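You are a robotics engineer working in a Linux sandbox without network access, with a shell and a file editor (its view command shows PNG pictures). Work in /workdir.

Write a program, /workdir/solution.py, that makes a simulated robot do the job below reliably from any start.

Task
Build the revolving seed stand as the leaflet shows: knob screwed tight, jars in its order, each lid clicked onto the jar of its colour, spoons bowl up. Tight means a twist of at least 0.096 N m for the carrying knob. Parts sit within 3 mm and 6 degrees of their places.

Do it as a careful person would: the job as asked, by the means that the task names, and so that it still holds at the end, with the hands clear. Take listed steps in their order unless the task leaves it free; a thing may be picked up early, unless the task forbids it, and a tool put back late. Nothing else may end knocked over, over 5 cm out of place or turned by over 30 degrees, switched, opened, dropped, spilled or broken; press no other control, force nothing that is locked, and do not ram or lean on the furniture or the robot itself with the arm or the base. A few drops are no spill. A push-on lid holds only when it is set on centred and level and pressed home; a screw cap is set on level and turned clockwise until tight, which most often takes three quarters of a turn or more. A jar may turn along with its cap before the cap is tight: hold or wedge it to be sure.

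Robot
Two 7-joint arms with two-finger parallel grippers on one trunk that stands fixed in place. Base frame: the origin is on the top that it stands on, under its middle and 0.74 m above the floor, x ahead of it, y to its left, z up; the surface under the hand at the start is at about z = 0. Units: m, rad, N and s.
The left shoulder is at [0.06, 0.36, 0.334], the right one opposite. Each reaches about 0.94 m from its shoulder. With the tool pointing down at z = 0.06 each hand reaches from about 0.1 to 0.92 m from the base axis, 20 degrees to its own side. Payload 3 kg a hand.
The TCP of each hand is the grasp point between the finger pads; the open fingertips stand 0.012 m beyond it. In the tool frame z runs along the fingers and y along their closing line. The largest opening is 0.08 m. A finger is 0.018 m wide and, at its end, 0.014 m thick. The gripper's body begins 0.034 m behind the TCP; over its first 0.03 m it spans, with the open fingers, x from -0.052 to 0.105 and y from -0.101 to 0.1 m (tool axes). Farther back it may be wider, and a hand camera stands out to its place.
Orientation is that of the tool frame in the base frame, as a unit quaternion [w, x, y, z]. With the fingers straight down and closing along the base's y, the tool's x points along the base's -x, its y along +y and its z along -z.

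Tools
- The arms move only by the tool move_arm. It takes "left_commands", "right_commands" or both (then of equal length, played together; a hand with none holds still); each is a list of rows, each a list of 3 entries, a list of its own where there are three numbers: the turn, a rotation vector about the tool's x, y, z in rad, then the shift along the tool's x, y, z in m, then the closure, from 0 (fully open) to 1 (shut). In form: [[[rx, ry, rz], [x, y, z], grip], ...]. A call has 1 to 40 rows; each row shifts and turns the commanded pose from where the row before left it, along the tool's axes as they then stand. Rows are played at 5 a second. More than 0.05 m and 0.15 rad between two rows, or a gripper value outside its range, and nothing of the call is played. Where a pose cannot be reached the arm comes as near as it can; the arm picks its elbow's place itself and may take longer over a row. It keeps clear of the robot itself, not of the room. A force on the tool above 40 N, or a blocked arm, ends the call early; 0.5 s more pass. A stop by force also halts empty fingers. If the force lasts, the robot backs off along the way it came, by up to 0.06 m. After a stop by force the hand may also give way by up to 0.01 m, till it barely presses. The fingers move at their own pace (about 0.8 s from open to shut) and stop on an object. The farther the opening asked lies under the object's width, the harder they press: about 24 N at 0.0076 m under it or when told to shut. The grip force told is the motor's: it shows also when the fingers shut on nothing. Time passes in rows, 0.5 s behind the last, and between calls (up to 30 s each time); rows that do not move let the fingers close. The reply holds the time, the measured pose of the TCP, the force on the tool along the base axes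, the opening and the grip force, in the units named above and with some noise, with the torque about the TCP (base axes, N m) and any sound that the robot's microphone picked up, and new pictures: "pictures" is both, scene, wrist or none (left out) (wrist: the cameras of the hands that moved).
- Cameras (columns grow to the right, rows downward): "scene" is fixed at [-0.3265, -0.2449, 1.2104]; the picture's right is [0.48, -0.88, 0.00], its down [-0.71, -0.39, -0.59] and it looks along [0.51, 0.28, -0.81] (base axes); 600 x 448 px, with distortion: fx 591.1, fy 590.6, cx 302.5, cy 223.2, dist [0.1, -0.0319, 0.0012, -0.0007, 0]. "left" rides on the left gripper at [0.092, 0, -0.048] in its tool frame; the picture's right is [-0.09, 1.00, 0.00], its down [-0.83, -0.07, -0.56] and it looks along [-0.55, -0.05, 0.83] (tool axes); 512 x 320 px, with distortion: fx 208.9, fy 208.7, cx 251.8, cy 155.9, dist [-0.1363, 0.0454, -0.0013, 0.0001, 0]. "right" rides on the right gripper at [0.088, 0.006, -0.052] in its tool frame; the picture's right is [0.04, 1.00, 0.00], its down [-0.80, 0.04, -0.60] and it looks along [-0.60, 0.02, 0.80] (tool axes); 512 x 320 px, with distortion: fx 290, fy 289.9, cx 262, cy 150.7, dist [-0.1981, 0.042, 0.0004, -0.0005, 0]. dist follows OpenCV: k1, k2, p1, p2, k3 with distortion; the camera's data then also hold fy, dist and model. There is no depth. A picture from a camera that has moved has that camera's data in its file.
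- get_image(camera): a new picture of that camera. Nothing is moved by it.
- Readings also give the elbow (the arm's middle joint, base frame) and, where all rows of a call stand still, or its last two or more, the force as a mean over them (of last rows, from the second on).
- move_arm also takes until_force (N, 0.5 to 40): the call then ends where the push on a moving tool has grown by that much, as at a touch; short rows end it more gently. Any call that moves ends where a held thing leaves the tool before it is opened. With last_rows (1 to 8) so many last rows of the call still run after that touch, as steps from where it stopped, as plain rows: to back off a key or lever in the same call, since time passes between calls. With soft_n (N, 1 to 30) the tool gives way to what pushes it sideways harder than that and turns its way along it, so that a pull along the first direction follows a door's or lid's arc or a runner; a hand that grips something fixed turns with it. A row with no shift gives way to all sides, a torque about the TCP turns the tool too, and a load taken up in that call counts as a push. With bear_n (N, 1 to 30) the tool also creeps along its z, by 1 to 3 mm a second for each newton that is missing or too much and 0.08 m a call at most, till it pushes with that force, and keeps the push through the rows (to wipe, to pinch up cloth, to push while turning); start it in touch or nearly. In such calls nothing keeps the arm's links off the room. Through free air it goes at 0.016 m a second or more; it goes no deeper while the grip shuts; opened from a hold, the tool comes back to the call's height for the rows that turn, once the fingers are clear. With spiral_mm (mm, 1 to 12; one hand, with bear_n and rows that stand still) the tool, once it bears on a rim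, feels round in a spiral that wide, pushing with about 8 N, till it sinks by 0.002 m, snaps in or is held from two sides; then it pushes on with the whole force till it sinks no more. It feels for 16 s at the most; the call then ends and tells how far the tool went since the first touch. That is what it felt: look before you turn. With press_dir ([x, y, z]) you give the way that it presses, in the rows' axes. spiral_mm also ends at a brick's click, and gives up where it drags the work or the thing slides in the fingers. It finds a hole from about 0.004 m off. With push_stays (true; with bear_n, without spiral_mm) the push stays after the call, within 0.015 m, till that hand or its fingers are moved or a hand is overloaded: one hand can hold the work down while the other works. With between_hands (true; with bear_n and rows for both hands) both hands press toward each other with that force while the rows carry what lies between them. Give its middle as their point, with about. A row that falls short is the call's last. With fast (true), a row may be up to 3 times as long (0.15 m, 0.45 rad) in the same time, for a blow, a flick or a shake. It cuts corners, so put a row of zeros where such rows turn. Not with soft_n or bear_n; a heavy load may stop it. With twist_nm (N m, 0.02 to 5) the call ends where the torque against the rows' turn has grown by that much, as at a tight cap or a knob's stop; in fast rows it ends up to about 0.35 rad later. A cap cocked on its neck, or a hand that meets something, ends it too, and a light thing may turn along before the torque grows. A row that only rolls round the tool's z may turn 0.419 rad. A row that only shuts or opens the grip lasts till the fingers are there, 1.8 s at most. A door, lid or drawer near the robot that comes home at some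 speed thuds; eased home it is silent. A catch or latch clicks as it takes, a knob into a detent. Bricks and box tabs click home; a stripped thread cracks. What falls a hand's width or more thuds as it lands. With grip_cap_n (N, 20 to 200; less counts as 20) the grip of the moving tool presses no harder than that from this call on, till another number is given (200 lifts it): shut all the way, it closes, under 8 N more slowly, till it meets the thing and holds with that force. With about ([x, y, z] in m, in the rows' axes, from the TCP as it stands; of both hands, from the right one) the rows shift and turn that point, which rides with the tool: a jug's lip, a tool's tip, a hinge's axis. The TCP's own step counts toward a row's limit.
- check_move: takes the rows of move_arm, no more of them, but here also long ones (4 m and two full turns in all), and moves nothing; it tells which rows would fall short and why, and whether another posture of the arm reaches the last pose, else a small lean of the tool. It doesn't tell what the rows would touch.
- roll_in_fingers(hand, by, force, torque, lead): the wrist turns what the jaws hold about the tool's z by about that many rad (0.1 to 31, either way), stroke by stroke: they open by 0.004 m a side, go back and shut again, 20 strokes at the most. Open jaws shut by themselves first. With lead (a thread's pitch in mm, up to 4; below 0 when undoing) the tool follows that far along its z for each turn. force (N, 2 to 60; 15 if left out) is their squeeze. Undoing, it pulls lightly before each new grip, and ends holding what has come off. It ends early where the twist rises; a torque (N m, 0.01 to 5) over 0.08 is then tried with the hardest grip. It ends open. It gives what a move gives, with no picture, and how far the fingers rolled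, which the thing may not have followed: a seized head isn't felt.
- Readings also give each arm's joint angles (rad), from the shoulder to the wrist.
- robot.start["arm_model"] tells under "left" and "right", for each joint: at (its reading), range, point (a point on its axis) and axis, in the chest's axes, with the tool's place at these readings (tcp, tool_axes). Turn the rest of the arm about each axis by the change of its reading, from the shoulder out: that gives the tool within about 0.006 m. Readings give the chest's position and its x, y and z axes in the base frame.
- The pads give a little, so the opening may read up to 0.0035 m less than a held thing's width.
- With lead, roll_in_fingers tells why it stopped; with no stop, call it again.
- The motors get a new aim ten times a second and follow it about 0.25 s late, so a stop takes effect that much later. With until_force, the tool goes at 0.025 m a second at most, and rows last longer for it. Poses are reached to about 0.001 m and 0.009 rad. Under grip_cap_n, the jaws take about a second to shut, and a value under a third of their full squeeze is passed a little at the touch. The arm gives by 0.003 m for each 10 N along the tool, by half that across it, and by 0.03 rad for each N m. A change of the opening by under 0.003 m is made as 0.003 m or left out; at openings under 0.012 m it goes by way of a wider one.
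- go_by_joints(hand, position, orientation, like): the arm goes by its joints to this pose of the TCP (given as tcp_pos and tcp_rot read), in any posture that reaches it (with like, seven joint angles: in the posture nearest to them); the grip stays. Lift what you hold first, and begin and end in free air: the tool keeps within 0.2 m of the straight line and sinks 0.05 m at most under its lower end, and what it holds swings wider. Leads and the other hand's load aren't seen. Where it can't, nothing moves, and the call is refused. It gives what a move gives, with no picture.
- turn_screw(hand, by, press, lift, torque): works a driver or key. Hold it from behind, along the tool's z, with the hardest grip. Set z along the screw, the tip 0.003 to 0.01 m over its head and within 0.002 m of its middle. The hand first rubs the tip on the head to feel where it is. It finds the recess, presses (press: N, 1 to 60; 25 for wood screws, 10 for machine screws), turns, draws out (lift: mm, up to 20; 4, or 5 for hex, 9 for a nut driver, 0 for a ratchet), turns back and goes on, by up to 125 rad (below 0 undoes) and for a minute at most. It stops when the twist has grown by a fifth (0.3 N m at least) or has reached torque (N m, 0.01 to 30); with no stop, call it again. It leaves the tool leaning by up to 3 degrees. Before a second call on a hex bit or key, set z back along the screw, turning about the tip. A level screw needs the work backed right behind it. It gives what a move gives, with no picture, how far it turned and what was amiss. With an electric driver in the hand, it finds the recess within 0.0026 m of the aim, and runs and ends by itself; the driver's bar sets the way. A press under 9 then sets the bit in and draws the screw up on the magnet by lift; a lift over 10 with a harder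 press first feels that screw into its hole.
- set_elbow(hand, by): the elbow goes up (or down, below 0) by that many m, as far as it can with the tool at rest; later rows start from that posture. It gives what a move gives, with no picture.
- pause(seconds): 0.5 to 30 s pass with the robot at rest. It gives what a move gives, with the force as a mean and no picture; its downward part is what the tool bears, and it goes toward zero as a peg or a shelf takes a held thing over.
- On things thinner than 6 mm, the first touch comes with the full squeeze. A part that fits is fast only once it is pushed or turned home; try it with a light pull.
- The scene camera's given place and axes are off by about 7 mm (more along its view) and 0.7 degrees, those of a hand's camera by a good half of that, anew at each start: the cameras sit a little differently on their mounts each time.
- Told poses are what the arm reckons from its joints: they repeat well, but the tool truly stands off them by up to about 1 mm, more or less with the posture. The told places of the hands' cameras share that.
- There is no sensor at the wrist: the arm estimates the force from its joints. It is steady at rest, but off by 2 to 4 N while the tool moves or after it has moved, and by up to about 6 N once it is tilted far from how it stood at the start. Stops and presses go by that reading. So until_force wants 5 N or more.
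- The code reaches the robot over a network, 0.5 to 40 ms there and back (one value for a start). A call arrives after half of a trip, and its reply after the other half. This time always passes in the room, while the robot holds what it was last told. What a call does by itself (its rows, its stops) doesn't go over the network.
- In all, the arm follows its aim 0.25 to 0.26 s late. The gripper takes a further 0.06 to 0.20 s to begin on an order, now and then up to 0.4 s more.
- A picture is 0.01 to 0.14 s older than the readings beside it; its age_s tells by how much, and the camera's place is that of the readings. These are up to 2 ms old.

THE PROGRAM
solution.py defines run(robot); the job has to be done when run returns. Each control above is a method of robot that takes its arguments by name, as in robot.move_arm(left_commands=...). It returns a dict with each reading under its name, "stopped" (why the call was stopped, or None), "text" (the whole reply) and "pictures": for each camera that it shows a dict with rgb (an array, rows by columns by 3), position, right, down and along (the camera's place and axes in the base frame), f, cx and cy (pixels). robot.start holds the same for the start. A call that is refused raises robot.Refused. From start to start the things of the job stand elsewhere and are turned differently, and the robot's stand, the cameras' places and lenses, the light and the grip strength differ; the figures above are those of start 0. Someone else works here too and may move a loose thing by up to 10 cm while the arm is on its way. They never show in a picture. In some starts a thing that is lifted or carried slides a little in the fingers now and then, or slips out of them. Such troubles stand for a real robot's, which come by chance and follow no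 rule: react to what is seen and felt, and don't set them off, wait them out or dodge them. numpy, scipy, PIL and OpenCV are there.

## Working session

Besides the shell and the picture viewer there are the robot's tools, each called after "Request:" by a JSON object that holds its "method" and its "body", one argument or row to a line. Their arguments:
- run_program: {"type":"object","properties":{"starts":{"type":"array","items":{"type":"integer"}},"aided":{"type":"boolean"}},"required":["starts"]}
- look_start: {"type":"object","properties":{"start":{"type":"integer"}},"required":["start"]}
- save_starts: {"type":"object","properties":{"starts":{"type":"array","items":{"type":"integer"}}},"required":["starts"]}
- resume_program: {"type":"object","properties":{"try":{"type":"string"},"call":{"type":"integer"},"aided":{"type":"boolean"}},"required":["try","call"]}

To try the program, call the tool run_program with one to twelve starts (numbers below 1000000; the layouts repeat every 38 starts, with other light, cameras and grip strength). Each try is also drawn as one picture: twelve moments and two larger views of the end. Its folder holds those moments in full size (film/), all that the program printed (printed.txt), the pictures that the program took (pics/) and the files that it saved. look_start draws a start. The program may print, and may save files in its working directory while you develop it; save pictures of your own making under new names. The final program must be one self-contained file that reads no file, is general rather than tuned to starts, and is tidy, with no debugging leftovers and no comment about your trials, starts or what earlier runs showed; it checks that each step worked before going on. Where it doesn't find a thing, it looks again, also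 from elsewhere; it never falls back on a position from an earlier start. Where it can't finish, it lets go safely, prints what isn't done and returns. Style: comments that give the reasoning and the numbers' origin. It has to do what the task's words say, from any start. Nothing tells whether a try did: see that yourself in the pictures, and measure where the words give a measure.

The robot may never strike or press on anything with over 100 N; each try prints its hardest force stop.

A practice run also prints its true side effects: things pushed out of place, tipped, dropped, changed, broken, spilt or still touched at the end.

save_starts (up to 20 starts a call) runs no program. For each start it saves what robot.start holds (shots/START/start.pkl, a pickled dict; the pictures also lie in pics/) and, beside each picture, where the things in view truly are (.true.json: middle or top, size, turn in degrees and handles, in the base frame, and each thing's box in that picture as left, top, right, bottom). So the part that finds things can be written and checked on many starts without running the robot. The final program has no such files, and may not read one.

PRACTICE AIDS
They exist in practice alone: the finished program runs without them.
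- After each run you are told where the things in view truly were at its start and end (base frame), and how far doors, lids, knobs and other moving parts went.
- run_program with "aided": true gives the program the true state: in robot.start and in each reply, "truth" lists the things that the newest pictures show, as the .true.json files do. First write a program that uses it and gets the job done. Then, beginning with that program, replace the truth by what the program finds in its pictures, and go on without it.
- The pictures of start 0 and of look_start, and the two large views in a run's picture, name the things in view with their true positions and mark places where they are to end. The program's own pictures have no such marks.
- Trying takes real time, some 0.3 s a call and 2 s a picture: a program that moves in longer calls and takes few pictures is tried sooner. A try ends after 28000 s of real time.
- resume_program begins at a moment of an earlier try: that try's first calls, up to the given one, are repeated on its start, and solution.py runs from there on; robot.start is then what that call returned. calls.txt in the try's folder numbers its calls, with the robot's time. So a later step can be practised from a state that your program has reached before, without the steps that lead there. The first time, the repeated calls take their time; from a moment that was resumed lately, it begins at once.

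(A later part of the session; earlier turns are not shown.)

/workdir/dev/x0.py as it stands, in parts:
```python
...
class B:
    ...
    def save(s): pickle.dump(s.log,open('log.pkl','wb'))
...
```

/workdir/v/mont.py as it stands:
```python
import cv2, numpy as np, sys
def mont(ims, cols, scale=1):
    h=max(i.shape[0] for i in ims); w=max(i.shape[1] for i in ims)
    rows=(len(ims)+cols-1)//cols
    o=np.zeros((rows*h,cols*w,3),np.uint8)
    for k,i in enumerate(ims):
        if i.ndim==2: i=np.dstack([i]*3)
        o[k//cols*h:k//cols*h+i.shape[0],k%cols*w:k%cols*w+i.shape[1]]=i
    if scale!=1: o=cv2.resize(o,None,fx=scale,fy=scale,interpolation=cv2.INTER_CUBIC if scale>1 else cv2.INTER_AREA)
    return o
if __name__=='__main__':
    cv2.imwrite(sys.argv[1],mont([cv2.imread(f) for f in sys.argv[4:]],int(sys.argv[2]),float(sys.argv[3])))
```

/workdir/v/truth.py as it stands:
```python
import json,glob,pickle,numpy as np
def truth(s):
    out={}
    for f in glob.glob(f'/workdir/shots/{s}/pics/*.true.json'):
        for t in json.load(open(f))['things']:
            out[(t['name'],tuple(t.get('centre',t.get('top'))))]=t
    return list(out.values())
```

View /workdir/v/a.png

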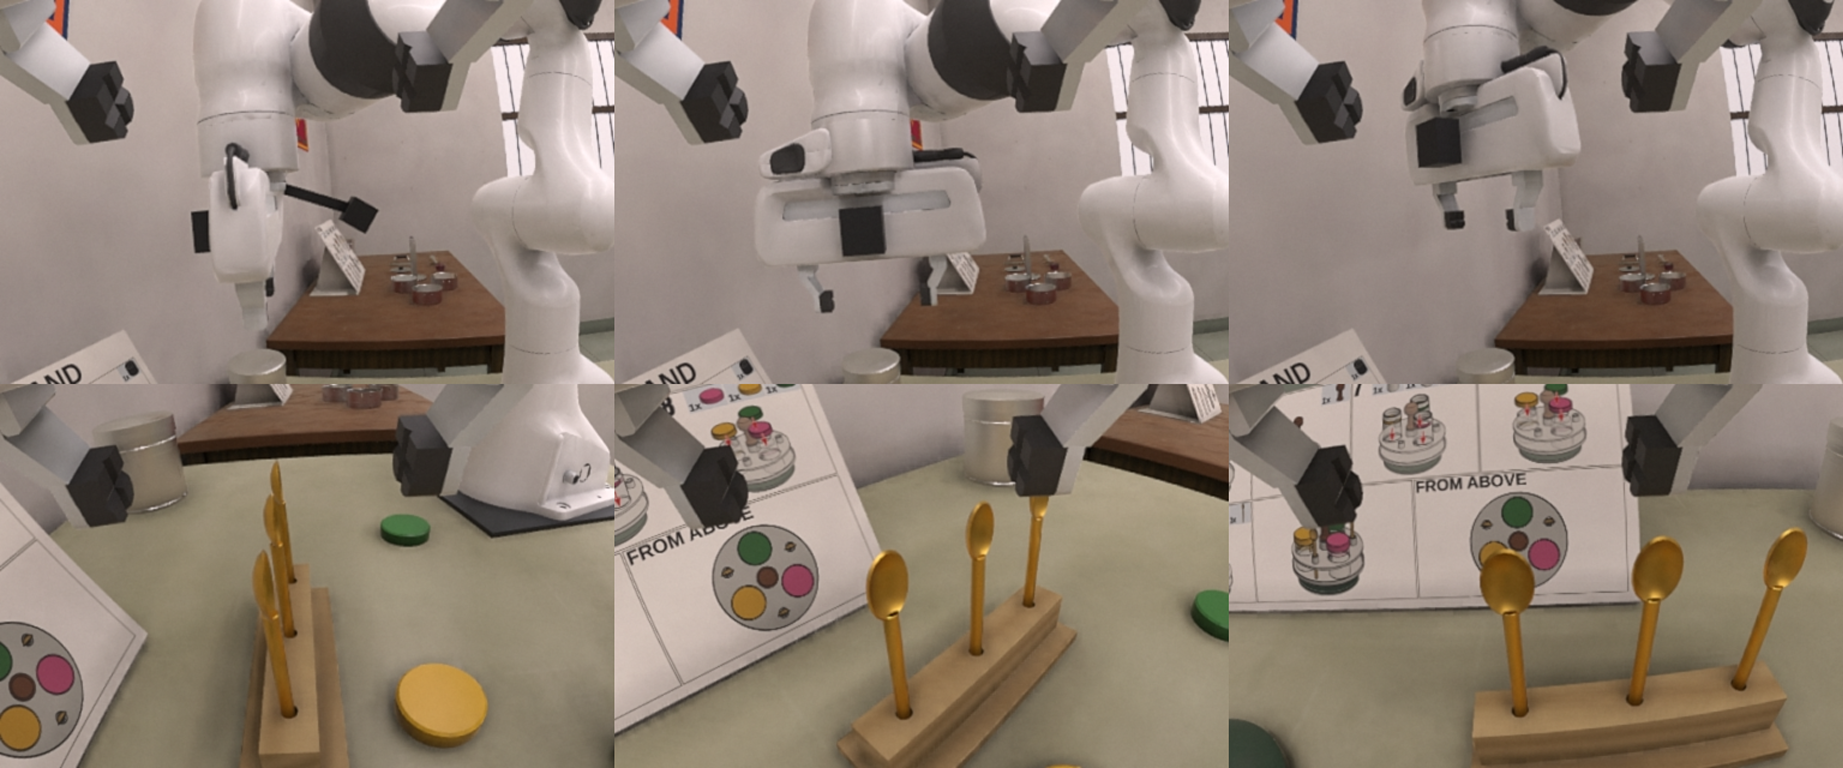

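```bash
cd /workdir; cat > v/cam.py <<'E'
import numpy as np, cv2, pickle
from scipy.spatial.transform import Rotation as Rot
from scipy.optimize import least_squares
np.set_printoptions(precision=4,suppress=True,linewidth=160)
class Cam:
    def __init__(s,p,c=np.zeros(6)):
        s.p=p; R=np.array([p['right'],p['down'],p['along']]).T; u,_,v=np.linalg.svd(R); R=u@v
        s.R0=R; s.R=R@Rot.from_rotvec(c[3:]).as_matrix(); s.t=np.array(p['position'])+R@c[:3]
        s.K=np.array([[p['f'],0,p['cx']],[0,p['fy'],p['cy']],[0,0,1]]); s.d=np.array(p['dist'],float); s.rgb=p['rgb']
    def proj(s,X):
        c=(np.asarray(X)-s.t)@s.R; x=c[...,0]/c[...,2]; y=c[...,1]/c[...,2]; r=x*x+y*y; k1,k2,p1,p2,k3=s.d
        g=1+r*(k1+r*(k2+r*k3))
        return np.stack([s.K[0,0]*(x*g+2*p1*x*y+p2*(r+2*x*x))+s.K[0,2],s.K[1,1]*(y*g+p1*(r+2*y*y)+2*p2*x*y)+s.K[1,2]],-1)
    def norm(s,uv):
        n=cv2.undistortPointsIter(np.asarray(uv,float).reshape(-1,1,2),s.K,s.d,None,None,(3,50,1e-9)).reshape(-1,2)
        return np.c_[n,np.ones(len(n))]
    def ray(s,uv):
        d=s.norm(uv)@s.R.T; return d/np.linalg.norm(d,axis=1)[:,None]
    def plane(s,uv,z):
        d=s.ray(uv); return s.t+d*((z-s.t[2])/d[:,2])[:,None]
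def tri(cams,uvs):
    A=np.zeros((3,3)); b=np.zeros(3)
    for c,uv in zip(cams,uvs):
        d=c.ray(uv)[0]; M=np.eye(3)-np.outer(d,d); A+=M; b+=M@c.t
    return np.linalg.solve(A,b)
def ring(c,r,n=72):
    a=np.arange(n)*2*np.pi/n
    return np.asarray(c)+r*np.c_[np.cos(a),np.sin(a),0*a]
def crop(cam,X,rad,curves=(),size=500,gain=1):
    uv=cam.proj(X); h=rad*cam.K[0,0]/((X-cam.t)@cam.R[:,2]); k=size/(2*h)
    M=np.array([[-k,0,size/2+k*uv[0]],[0,-k,size/2+k*uv[1]]])
    im=cv2.convertScaleAbs(cv2.warpAffine(cam.rgb[...,::-1].copy(),M,(size,size),flags=cv2.INTER_CUBIC),alpha=gain)
    for c in curves:
        for q in cam.proj(c)@M[:,:2].T+M[:,2]: cv2.circle(im,(int(q[0]*8),int(q[1]*8)),6,(0,0,255),-1,cv2.LINE_AA,3)
    return im
E
cat > v/ba0.py <<'E'
import sys; sys.path.insert(0,'v')
from cam import *
L=pickle.load(open('runs/004_start15/log.pkl','rb'))
for i,p in enumerate(L):
    for t in p['truth']:
        if 'foot' in t['name']: print(i,t['centre'][:2],end=';')
sift=cv2.SIFT_create(contrastThreshold=0.02,enable_precise_upscale=True)
F=[]
for p in L:
    g=cv2.cvtColor(p['rgb'],cv2.COLOR_RGB2GRAY); m=np.full(g.shape,255,np.uint8); m[190:,370:]=0; m[215:,:200]=0
    k,d=sift.detectAndCompute(g,m); F.append((np.array([a.pt for a in k]),d))
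C=[Cam(p) for p in L]; bf=cv2.BFMatcher(); M=[]
def res(ci,cj,ni,nj):
    a=ni@ci.R.T; b=nj@cj.R.T; t=cj.t-ci.t; n=np.cross(a,b); nn=np.linalg.norm(n,axis=1)
    da=np.einsum('ij,ij->i',np.cross(t,b),n)/nn**2; db=np.einsum('ij,ij->i',np.cross(t,a),n)/nn**2
    return (n@t)/nn/np.hypot(da,db)*300,da,db
for i in range(3,len(L)):
    for j in range(i+1,len(L)):
        mm=[a for a,b in bf.knnMatch(F[i][1],F[j][1],k=2) if a.distance<0.75*b.distance]
        if len(mm)<4: continue
        ni=C[i].norm(F[i][0][[a.queryIdx for a in mm]]); nj=C[j].norm(F[j][0][[a.trainIdx for a in mm]])
        r,da,db=res(C[i],C[j],ni,nj); ok=(abs(r)<10)&(da>0.08)&(db>0.08)&(da<1)&((C[i].t[2]+(ni@C[i].R.T)[:,2]*da)>-0.03)
        if ok.sum()>=4: M.append((i,j,ni[ok],nj[ok]))
print(len(M),sum(len(m[2]) for m in M))
def f(c):
    C=[Cam(p,c) for p in L]
    return np.concatenate([res(C[i],C[j],a,b)[0] for i,j,a,b in M])
r=least_squares(f,np.zeros(6),loss='cauchy',f_scale=1); r=least_squares(f,r.x,loss='cauchy',f_scale=0.4)
print(r.x*1000,np.median(abs(f(np.zeros(6)))),np.median(abs(r.fun)),np.sqrt(np.diag(np.linalg.inv(r.jac.T@r.jac)))*400)
np.save('v/cal15.npy',r.x)
E
python3 v/ba0.py
```

```text
0 [0.424, 0.045];1 [0.424, 0.045];2 [0.424, 0.045];3 [0.424, 0.045];4 [0.424, 0.045];5 [0.424, 0.045];6 [0.424, 0.045];7 [0.424, 0.045];8 [0.424, 0.045];9 [0.424, 0.045];10 [0.424, 0.045];11 [0.424, 0.045];12 [0.424, 0.045];13 [0.424, 0.045];14 [0.424, 0.045];15 [0.424, 0.045];16 [0.424, 0.045];17 [0.424, 0.045];18 [0.424, 0.045];19 [0.424, 0.045];20 [0.424, 0.045];21 [0.424, 0.045];22 [0.424, 0.045];23 [0.36, 0.078];24 [0.36, 0.078];25 [0.36, 0.078];26 [0.36, 0.078];27 [0.36, 0.078];28 [0.36, 0.078];29 [0.36, 0.078];30 [0.36, 0.078];31 [0.36, 0.078];32 [0.36, 0.078];33 [0.36, 0.078];34 [0.36, 0.078];35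 [0.36, 0.078];36 [0.36, 0.078];37 [0.36, 0.078];38 [0.36, 0.078];39 [0.36, 0.078];40 [0.36, 0.078];41 [0.36, 0.078];42 [0.36, 0.078];43 [0.36, 0.078];44 [0.36, 0.078];45 [0.36, 0.078];46 [0.36, 0.078];47 [0.36, 0.078];124 2299
[-0.3531  1.2016 -7.1317 -1.9004 -4.3067  1.0104] 1.1952760472761277 0.36763508726850275 [0.1071 0.1418 0.1196 0.3326 0.4226 0.2198]
```

```bash
cd /workdir; cat > v/geo.py <<'E'
import sys; sys.path.insert(0,'v')
from cam import *
from mont import mont
L=pickle.load(open('runs/004_start15/log.pkl','rb')); cal=np.load('v/cal15.npy'); C=[Cam(p,cal) for p in L]
def side(cam,c,z0,rr=(-0.04,0.04),zz=(-0.01,0.1),k=8000,u=None):
    """picture drawn on the upright plane through the axis, with a mm grid"""
    d=cam.t[:2]-c[:2]; d/=np.linalg.norm(d); u=np.array([-d[1],d[0],0]) if u is None else u
    r=np.arange(rr[0],rr[1],1/k); z=np.arange(zz[1],zz[0],-1/k)
    X=np.array([c[0],c[1],z0])+r[None,:,None]*u+z[:,None,None]*np.array([0,0,1])
    uv=cam.proj(X).astype(np.float32)
    im=cv2.remap(cam.rgb[...,::-1].copy(),uv[...,0],uv[...,1],cv2.INTER_CUBIC)
    for zi in np.arange(np.ceil(zz[0]*200),zz[1]*200):
        y=int(round((zz[1]-zi/200)*k))
        cv2.putText(im,str(int(zi*5)),(0,y+4),0,0.4,(255,0,0),1)
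        for ri in np.arange(np.ceil(rr[0]*200),rr[1]*200): cv2.circle(im,(int(round((ri/200-rr[0])*k)),y),1,(0,0,255) if ri else (255,0,0),-1)
    return im
def edges(cam,P,w):
    uv=cam.proj(P); t=np.roll(uv,-1,0)-np.roll(uv,1,0); t/=np.linalg.norm(t,axis=1)[:,None]; n=np.c_[t[:,1],-t[:,0]]
    s=np.arange(-w-1,w+1.01,0.25); Q=(uv[:,None]+s[None,:,None]*n[:,None]).astype(np.float32)
    v=cv2.remap(cam.rgb.astype(np.float32),Q[...,0],Q[...,1],cv2.INTER_CUBIC)
    g=np.linalg.norm(v[:,6:]-v[:,:-6],axis=2); s=s[3:-3]; i=np.argmax(g*np.exp(-(s/w)**2),1)
    ok=(g.max(1)>8)&(uv[:,0]>6)&(uv[:,0]<505)&(uv[:,1]>6)&(uv[:,1]<313)
    i2=np.array([max(0,k-2)+np.argmax(gg[max(0,k-2):k+3]) for k,gg in zip(i,g)])
    return uv+n*s[i2][:,None],n,ok
def fitring(ids,x,sel=None,ws=(4,3,2,1.5,1.5),name=''):
    x=np.array(x,float)
    for w in ws:
        E=[]
        for i in ids:
            P=ring(x[:3],x[3]); e,n,ok=edges(C[i],P,w)
            d=C[i].t[:2]-P[:,:2]; f=np.einsum('ij,ij->i',(P-x[:3])[:,:2]/x[3],d/np.linalg.norm(d,axis=1)[:,None])
            if sel=='far': ok&=f<0
            if sel=='near': ok&=f>0
            E.append((e,n,ok))
        r=least_squares(lambda x:np.concatenate([((C[i].proj(ring(x[:3],x[3]))-e)*n).sum(1)[ok] for i,(e,n,ok) in zip(ids,E)]),x,loss='cauchy',f_scale=0.5,x_scale=1e-3); x=r.x
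    print(name,np.round(x*1000,2),'n',len(r.fun),'med',np.median(abs(r.fun)).round(2)); return x
E
cat > v/t.py <<'E'
from geo import *
pl=range(3,11); di=range(11,19)
a=fitring(pl,[.544,.406,-.002,.072],'far',name='plate rim far'); fitring(pl,[.544,.406,-.005,.072],'near',name='plate rim near')
b=fitring(pl,[.544,.406,.015,.0045],name='plate bore'); c=fitring(pl,[.544,.406,.015,.012],name='plate hub')
im=[crop(C[3],b[:3],0.03,[ring(b[:3],b[3],24),ring(c[:3],c[3],24)])]
d=fitring(di,[.362,.294,.005,.073],'far',name='dish rim far');fitring(di,[.362,.294,.005,.071],name='dish inner')
b=fitring(di,[.362,.294,.013,.0045],name='dish bore'); c=fitring(di,[.362,.294,.013,.012],name='dish hub')
im.append(crop(C[11],b[:3],0.08,[ring(b[:3],b[3],24),ring(c[:3],c[3],24),ring(d[:3],d[3])]))
fo=range(27,35)
f=fitring(fo,[.36,.078,.003,.062],'far',name='foot far'); fitring(fo,[.36,.078,-.004,.062],'near',name='foot near')
im.append(crop(C[27],np.r_[f[:2],0.08],0.015)); im.append(crop(C[29],np.r_[f[:2],0.08],0.015))
be=range(35,39)
b=fitring(be,[.251,.024,.005,.0045],name='bear bore'); c=fitring(be,[.251,.024,.005,.018],'far',name='bear')
im.append(crop(C[36],b[:3],0.03,[ring(b[:3],b[3],24),ring(c[:3],c[3],24)]))
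fitring(be,[.295,.024,.010,.01],'far',name='sleeve far');fitring(be,[.295,.024,-.005,.01],'near',name='sleeve near')
fitring(range(42,46),[.3,-.103,.007,.0235],'far',name='lid far');fitring(range(42,46),[.3,-.103,-.005,.0235],'near',name='lid near')
# plate from above
k=3000; g=np.arange(-250,250)/k; X=np.stack([a[0]-g[:,None]+0*g,a[1]-g[None]+0*g[:,None],np.full((500,500),a[2])],-1); uv=C[7].proj(X).astype(np.float32)
im.append(cv2.remap(C[7].rgb[...,::-1].copy(),uv[...,0],uv[...,1],cv2.INTER_CUBIC))
cv2.imwrite('v/a.png',mont(im,3))
E
python3 v/t.py
```

```text
plate rim far [544.96 406.15  -2.12  72.03] n 440 med 0.25
plate rim near [544.94 406.23  -0.95  72.05] n 15 med 0.19
plate bore [544.89 406.19  13.84   4.17] n 576 med 0.25
plate hub [544.99 406.18  13.71  11.66] n 558 med 0.49
dish rim far [363.61 293.44   2.62  73.2 ] n 440 med 0.5
dish inner [363.17 293.66   3.87  71.6 ] n 456 med 0.5
dish bore [362.98 293.53  12.     4.16] n 576 med 0.5
dish hub [363.06 293.44  11.54  11.81] n 571 med 0.52
foot far [361.98  77.15   5.05  61.9 ] n 303 med 0.25
foot near [361.63  77.42  -2.44  61.71] n 67 med 0.26
bear bore [251.63  22.4    3.38   4.37] n 288 med 0.25
bear [251.67  22.34   4.76  18.64] n 164 med 0.25
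sleeve far [296.45  21.87   9.49   9.92] n 155 med 0.23
sleeve near [296.56  21.74  -4.69   9.91] n 125 med 0.24
lid far [ 300.78 -105.25    5.32   23.53] n 166 med 0.28
lid near [ 299.14 -101.88   -3.53   22.73] n 117 med 0.6
```

View /workdir/v/a.png

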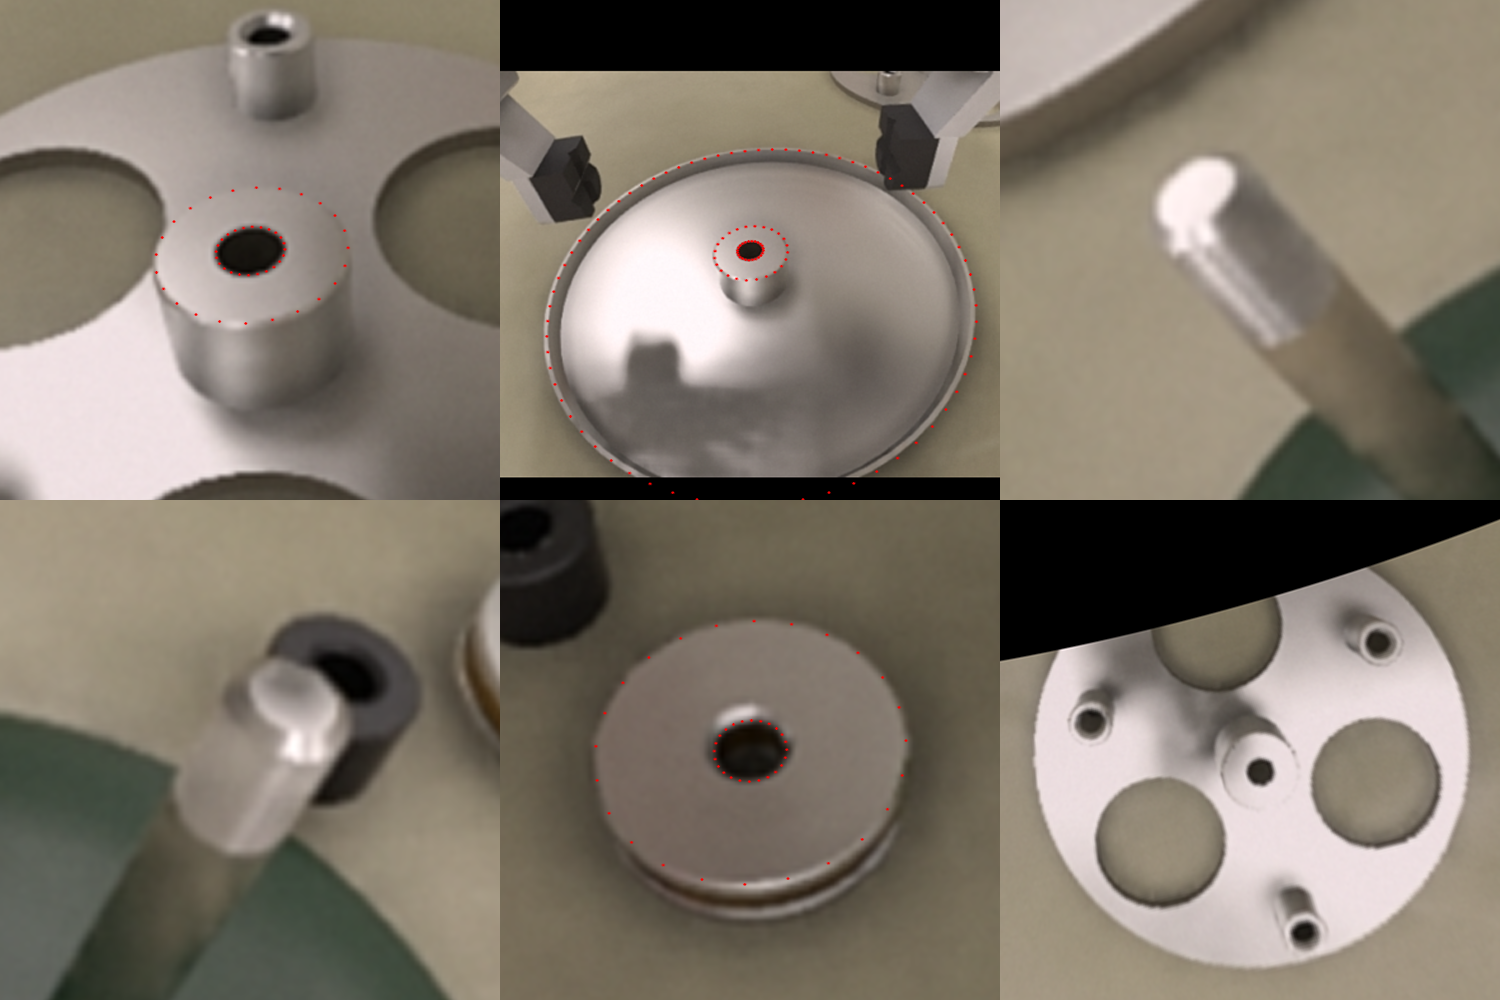

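```bash
cd /workdir; cat > v/t.py <<'E'
from geo import *
pl=range(3,11); c0=np.array([.54495,.40617])
for (u,v) in ((376,282),(161,342),(217,126)):
    x=fitring(pl,[c0[0]-(v-250)/3000,c0[1]-(u-250)/3000,-.002,.0215],name='hole'); d=x[:2]-c0; print(np.hypot(*d),np.degrees(np.arctan2(d[1],d[0])))
    a=np.arctan2(d[1],d[0])+np.pi
    for rr in (0.0033,0.0062):
        y=fitring(pl,[c0[0]+.058*np.cos(a),c0[1]+.058*np.sin(a),.011,rr],sel='far' if rr>0.005 else None,name='  sock',ws=(3,2,2,1.5,1.5,1.5)); d=y[:2]-c0; print(np.hypot(*d),np.degrees(np.arctan2(d[1],d[0])))
j=fitring(range(39,42),[.249,.138,.046,.021],'near',name='band top')
j2=fitring(range(39,42),[.249,.138,.038,.021],'near',name='band bottom')
fitring(range(39,42),[.249,.138,.056,.021],None,name='rim')
z0=-.0058
im=[side(C[39],j,z0,(-.03,.03),(-.02,.09),6000),side(C[36],np.array([.2088,-.035]),z0,(-.03,.03),(-.02,.09),6000),side(C[39],np.array([.3618,.0773]),z0,(-.03,.07),(-.01,.1),6000),
side(C[47],np.array([.380,-.103]),z0,(-.02,.02),(.01,.12),6000),side(C[45],np.array([.380,-.103]),z0,(-.02,.02),(.01,.12),6000)]
top=np.hstack([i[:660] for i in im])
k=6000; g=np.arange(-225,225)/k; ims=[]
for i in range(23,27):
    X=np.stack([.475-g[:,None]+0*g,.165-g[None]+0*g[:,None],np.full((450,450),.008)],-1); uv=C[i].proj(X).astype(np.float32)
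    ims.append(cv2.remap(C[i].rgb[...,::-1].copy(),uv[...,0],uv[...,1],cv2.INTER_CUBIC))
    for a in range(15,450,30):
        for b in range(15,450,30): cv2.circle(ims[-1],(a,b),1,(255,0,0),-1)
cv2.imwrite('v/a.png',mont([top,np.hstack(ims)],1)[:1110])
E
python3 v/t.py
```

```text
hole [534.13 364.51  -2.13  21.82] n 529 med 0.25
0.043045010264032464 -104.5636395793286
  sock [559.88 462.61  10.31   2.95] n 466 med 0.73
0.058386391726599984 75.18123000557318
  sock [559.19 460.4    9.45   5.27] n 263 med 0.59
0.056068842019717964 75.2913701480841
hole [514.25 436.36  -2.26  21.84] n 531 med 0.25
0.043059191738665514 135.4798807525732
  sock [585.68 364.28  10.51   2.43] n 542 med 0.76
0.05842560625267381 -45.802127622047195
  sock [584.59 366.73   9.9    5.09] n 289 med 0.67
0.05591891039694047 -44.85640737579548
hole [586.38 417.68  -2.22  21.87] n 520 med 0.25
0.043003386655817925 15.524700280168046
  sock [488.96 390.14  10.87   2.95] n 458 med 0.8
0.05823446637142248 -164.02407902831294
  sock [490.91 390.79  10.66   5.1 ] n 261 med 0.73
0.05619092191449353 -164.1128074262436
band top [249.26 137.37  45.78  21.2 ] n 90 med 0.2
band bottom [249.22 137.36  38.29  20.92] n 91 med 0.23
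rim [249.15 137.36  55.6   20.02] n 182 med 0.43
```

View /workdir/v/a.png

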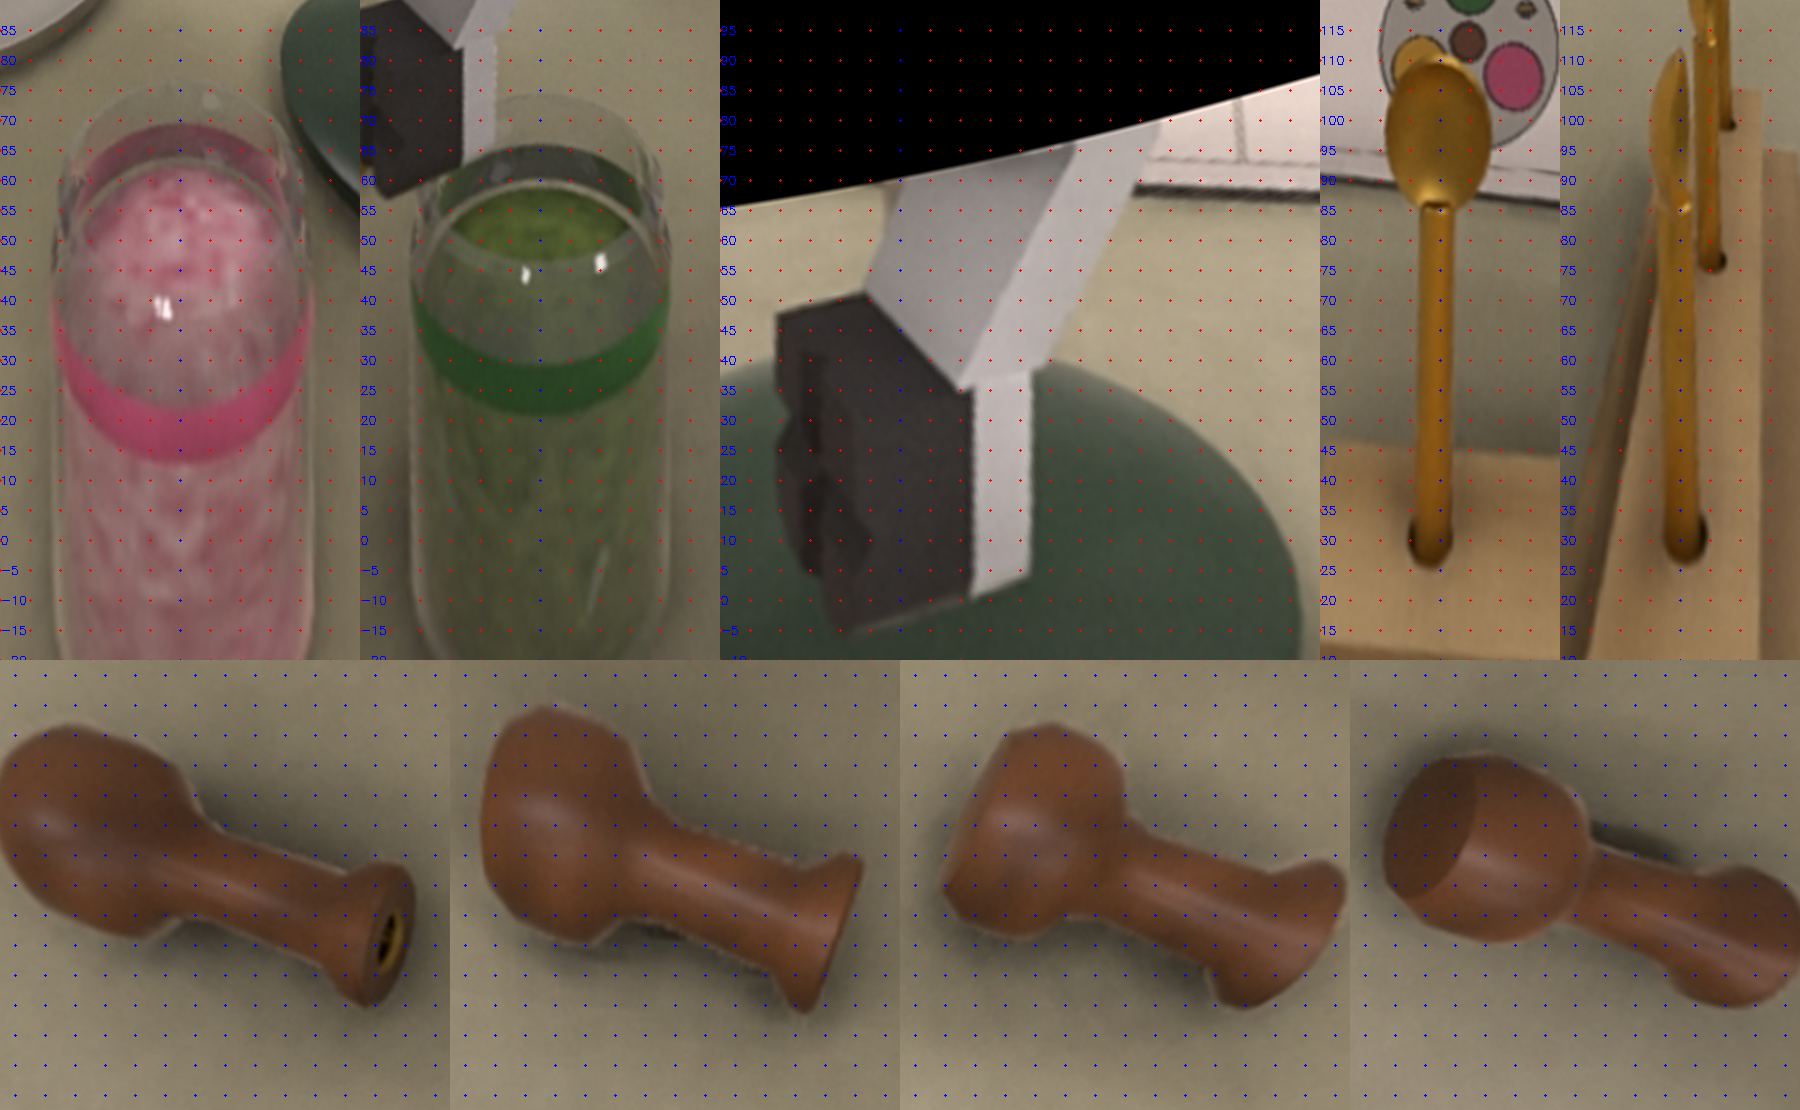

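```bash
cd /workdir
cat > dev/x1.py <<'E'
import numpy as np, cv2, pickle
from scipy.spatial.transform import Rotation as Rot
from scipy.optimize import least_squares
np.set_printoptions(precision=2,suppress=True,linewidth=200)
def q2R(q): return Rot.from_quat([q[1],q[2],q[3],q[0]]).as_matrix()
def R2q(R):
    q=Rot.from_matrix(R).as_quat(); return [float(q[3]),float(q[0]),float(q[1]),float(q[2])]
DOWN=np.diag([-1.,1,-1])
def Rz(a): return Rot.from_rotvec([0,0,a]).as_matrix()
def Ry(a): return Rot.from_rotvec([0,a,0]).as_matrix()
def Rx(a): return Rot.from_rotvec([a,0,0]).as_matrix()
def LOG(*a):
    with open('log.txt','a') as f: print(*a,file=f)
KNOWN=('clock','left_','right_','chest','left joints','right joints')
class B:
    def __init__(s,robot,h='left'):
        s.r=robot; s.st=robot.start; s.log=[]; s.h=h
        s.grip=1-s.st[h+'_gripper_width']/0.08 if s.st[h+'_gripper_force']<3 else 1.0; s.grip=float(np.clip(s.grip,0,1))
        s.p,s.R=s.pose(); s.n=0
    def pose(s): return np.array(s.st[s.h+'_tcp_pos']),q2R(s.st[s.h+'_tcp_rot'])
    def rep(s,what,st):
        s.st=st; h=s.h; p1,R1=s.pose(); s.n+=1
        LOG(s.n,what,'at',p1*1000,'e',(p1-s.p)*1000,Rot.from_matrix(s.R.T@R1).as_rotvec().round(4)*1000,'t',st['clock'],'F',st[h+'_contact_force'],st[h+'_ft_torque'],'w',st[h+'_gripper_width'],st[h+'_gripper_force'],' | '.join(l for l in st['text'].split('\n') if not l.startswith(KNOWN)))
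        if st['stopped'] : s.p,s.R=s.pose()
        return st
    def rows(s,p,R,step=0.045,turn=0.14):
        p0,R0=s.p,s.R; rv=Rot.from_matrix(R0.T@R).as_rotvec()
        n=int(max(1,np.ceil(np.linalg.norm(p-p0)/step),np.ceil(np.linalg.norm(rv)/turn)))
        return [[(rv/n).tolist(),((R0@Rot.from_rotvec(rv*i/n).as_matrix()).T@(p-p0)/n).tolist(),s.grip] for i in range(n)]
    def go(s,p,R=None,step=0.04,**k):
        if R is None: R=s.R
        p=np.array(p,float); rows=s.rows(p,R,step); assert len(rows)<=40
        s.p,s.R=p,R
        return s.rep('go'+str(k or ''),s.r.move_arm(**{s.h+'_commands':rows},**k))
    def still(s,n,**k):
        st=s.rep('still'+str(k or ''),s.r.move_arm(**{s.h+'_commands':[[[0,0,0],[0,0,0],s.grip]]*n},**k))
        if 'bear_n' in k or 'soft_n' in k: s.p,s.R=s.pose()
        return st
    def setgrip(s,w,**k):
        s.grip=float(np.clip(1-w/0.08,0,1)); return s.still(1,**k)
    def pic(s,tag='',h=None):
        h=h or s.h; s.n+=1
        r=s.r.get_image(camera=h); p=dict(r['pictures'][h]); p['tag']=tag; p['hand']=h; p['tcp']=s.pose(); p['w']=s.st[s.h+'_gripper_width']
        p['truth']=r.get('truth'); s.log.append(p); return p
    def true(s,*names):
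        r=s.r.get_image(camera='scene'); s.n+=1; T=[t for t in r['truth'] if any(n in t['name'] for n in names)]
        r=s.pic('true'); T+=[t for t in r['truth'] if any(n in t['name'] for n in names) and not any(u['centre']==t['centre'] for u in T)]
        for t in T: LOG('   true',t['name'],t['centre'],t['yaw'],t['tilt'],t['foot_top_z'])
        return T
    def save(s): pickle.dump(s.log,open('log.pkl','wb'))
CAL=np.array([-0.3531,1.2016,-7.1317,-1.9004,-4.3067,1.0104])/1000
E
sed -n '/^class Cam/,/^def crop/p' v/cam.py | head -n -1 >> dev/x1.py; sed -n '/^def edges/,/^def fitring/p' v/geo.py | head -n -1 >> dev/x1.py
cat >> dev/x1.py <<'E'
def fit(cam,x,rings,ws=(8,5,3,2,1.5)):
    x=np.array(x,float)
    def P(x,g):
        a=x[2]+g[4] if len(g)>3 else 0; o=g[3] if len(g)>3 else 0
        return ring([x[0]+o*np.cos(a),x[1]+o*np.sin(a),g[0]],g[1])
    for w in ws:
        E=[]
        for g in rings:
            Q=P(x,g); e,n,ok=edges(cam,Q,w); f=((Q-Q.mean(0))*(cam.t-Q)).sum(1)
            if g[2]: ok&=f*g[2]>0
            E.append((e,n,ok))
        r=least_squares(lambda x:np.concatenate([((cam.proj(P(x,g))-e)*n).sum(1)[ok] for g,(e,n,ok) in zip(rings,E)]),x,loss='cauchy',f_scale=w/4,x_scale=1e-3); x=r.x
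    LOG('   fit',x*1000,len(r.fun),np.median(abs(r.fun)).round(2)); return x
Z0=-.0058
RINGS={'foot':[(.005,.0619,-1),(-.0024,.0617,1)],'bearing':[(.0034,.0044,0),(.0047,.0186,-1)],'dish':[(.012,.0042,0),(.012,.0118,0)],'sleeve':[(.0095,.0099,-1),(-.0047,.0099,1)],'plate':[(.0138,.0042,0),(.0138,.0117,0)],
 'seed jar':[(.0458,.0212,1),(.0383,.0209,1),(.0458,.021,-1)],'jar lid':[(.0053,.0235,-1),(-.005,.0235,1)]}
E
cat dev/x1.py > solution.py; cat >> solution.py <<'E'
def run(robot):
  b=B(robot)
  try:
    r=B(robot,'right'); r.go([0.35,-0.6,0.35])
    b.go([0.42,0.2,0.2],Rz(-0.5)@DOWN)
    b.still(1); b.still(3)
    for d in ([.0005,0,0],[.0005,0,0],[.0005,0,0],[-.0005,0,0],[-.0005,0,0],[0,.003,0],[0,-.003,0],[0,0,-.01],[0,0,-.01],[0,0,.01]): b.go(b.p+d)
    b.go([0.33,0.45,0.15]); b.setgrip(0.0); b.pic('shut'); b.go([0.36,0.45,0.02]); b.go(b.p-[0,0,.02],step=.002,until_force=5); b.still(3); b.go(b.p-[0,0,.001]); b.go(b.p-[0,0,.002]); b.pic('touch'); b.go(b.p+[0,0,.15])
    def locate(n,R,z):
        c=np.array(b.true(n)[0]['centre']); b.go([c[0],c[1],.15],R); c=np.array(b.true(n)[0]['centre']); b.go([c[0],c[1],.15],R); b.go([c[0],c[1],z],R,step=.02)
        return fit(Cam(b.pic(n),CAL),c[:2],RINGS[n])
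    for n,w,yaw,zg,bottom,off in (('bearing',.05,-1.57+0.75,.0135,0,0),('dish',.045,-.3,.0175,0,0),('sleeve',.04,-.8,.0135,0,0.0015),('plate',.045,-.3,.0175,0,0.001)):
        b.setgrip(w); RF=Rz(-0.7)@DOWN
        f=locate('foot',RF,0.12); b.go([f[0],f[1],.15])
        R=Rz(yaw)@DOWN; c=locate(n,R,0.055)
        b.go([c[0],c[1],Z0+zg],step=.005,until_force=8); b.setgrip(0); g=b.pose()[0]; b.go([c[0],c[1],.15],step=.03); b.pic('held '+n)
        dx=(c-g[:2])@R[:2,0]; f=f-RF[:2,0]*dx+[off,0]
        b.go([f[0],f[1],.15],RF); b.go([f[0],f[1],Z0+.091+zg+.004],step=.02); e=b.pose()[0]-b.p; b.go(b.p-e*[1,1,0]); b.pic('over '+n)
        st=b.go([b.p[0],b.p[1],Z0+max(.061,.056+zg if n=='plate' else 0)],step=.003,until_force=8)
        if st['stopped']:
            b.still(5,bear_n=8,spiral_mm=4)
            st=b.go([b.p[0],b.p[1],Z0+max(.061,.056+zg if n=='plate' else 0)],step=.003,until_force=8)
        if n in('bearing','plate'): b.go(b.p-[0,0,.02],step=.002,until_force=6); b.go(b.p+[0,0,.001])
        b.pic('on '+n); b.setgrip(w); b.go([b.p[0],b.p[1],.15],step=.03); b.true(n,'foot')
  finally: b.save()
E
```

```text
(no output)
```

Request:
{"method": "run_program", "body": {
  "starts": [15],
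  "aided": true
}}

```text
start 15: the program ran to its end; ended at 145 s after 160 calls; force stops 1, the hardest at 40 N; side effects: none; picture: runs/005_start15/film.png
truly, at the start (base frame, m): iron stand foot middle [0.424, 0.045, 0.04], turned -124.0 degrees; thrust bearing middle [0.251, 0.024, 0.0], turned 23.0 degrees; turning dish middle [0.362, 0.294, 0.004], turned -107.0 degrees; spacer sleeve middle [0.295, 0.024, 0.002], turned -169.0 degrees; jar plate middle [0.544, 0.406, 0.005], turned 166.0 degrees; green seed jar middle [0.208, -0.033, 0.026], turned 116.0 degrees; yellow seed jar middle [0.12, -0.092, 0.026], turned -107.0 degrees; pink seed jar middle [0.248, 0.139, 0.026], turned 109.0 degrees; seed spoon middle [0.379, -0.101, 0.054], turned -100.0 degrees; seed spoon middle [0.371, -0.15, 0.054], turned -100.0 degrees; seed spoon middle [0.362, -0.199, 0.054], turned -100.0 degrees; carrying knob middle [0.474, 0.166, 0.009], turned -109.0 degrees; green jar lid middle [0.237, -0.291, 0.001], turned 54.0 degrees; yellow jar lid middle [0.3, -0.103, 0.001], turned -45.0 degrees; pink jar lid middle [0.145, 0.264, 0.001], turned -43.0 degrees; steel canister lid middle [0.506, -0.496, 0.095], turned -160.0 degrees
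truly, at the end (base frame, m): iron stand foot middle [0.424, 0.045, 0.04], turned -124.0 degrees; thrust bearing middle [0.251, 0.024, 0.0], turned 23.0 degrees; turning dish middle [0.424, 0.045, 0.02], turned -130.0 degrees; spacer sleeve middle [0.295, 0.024, 0.002], turned -169.0 degrees; jar plate middle [0.426, -0.008, 0.033], turned -136.0 degrees; green seed jar middle [0.208, -0.033, 0.026], turned 116.0 degrees; yellow seed jar middle [0.12, -0.092, 0.026], turned -107.0 degrees; pink seed jar middle [0.248, 0.139, 0.026], turned 109.0 degrees; seed spoon middle [0.379, -0.101, 0.054], turned -100.0 degrees; seed spoon middle [0.371, -0.15, 0.054], turned -100.0 degrees; seed spoon middle [0.362, -0.199, 0.054], turned -100.0 degrees; carrying knob middle [0.474, 0.166, 0.009], turned -109.0 degrees; green jar lid middle [0.237, -0.291, 0.001], turned 54.0 degrees; yellow jar lid middle [0.3, -0.103, 0.001], turned -45.0 degrees; pink jar lid middle [0.145, 0.264, 0.001], turned -43.0 degrees; leaflet middle [0.61, -0.024, 0.127], turned -105.0 degrees
```

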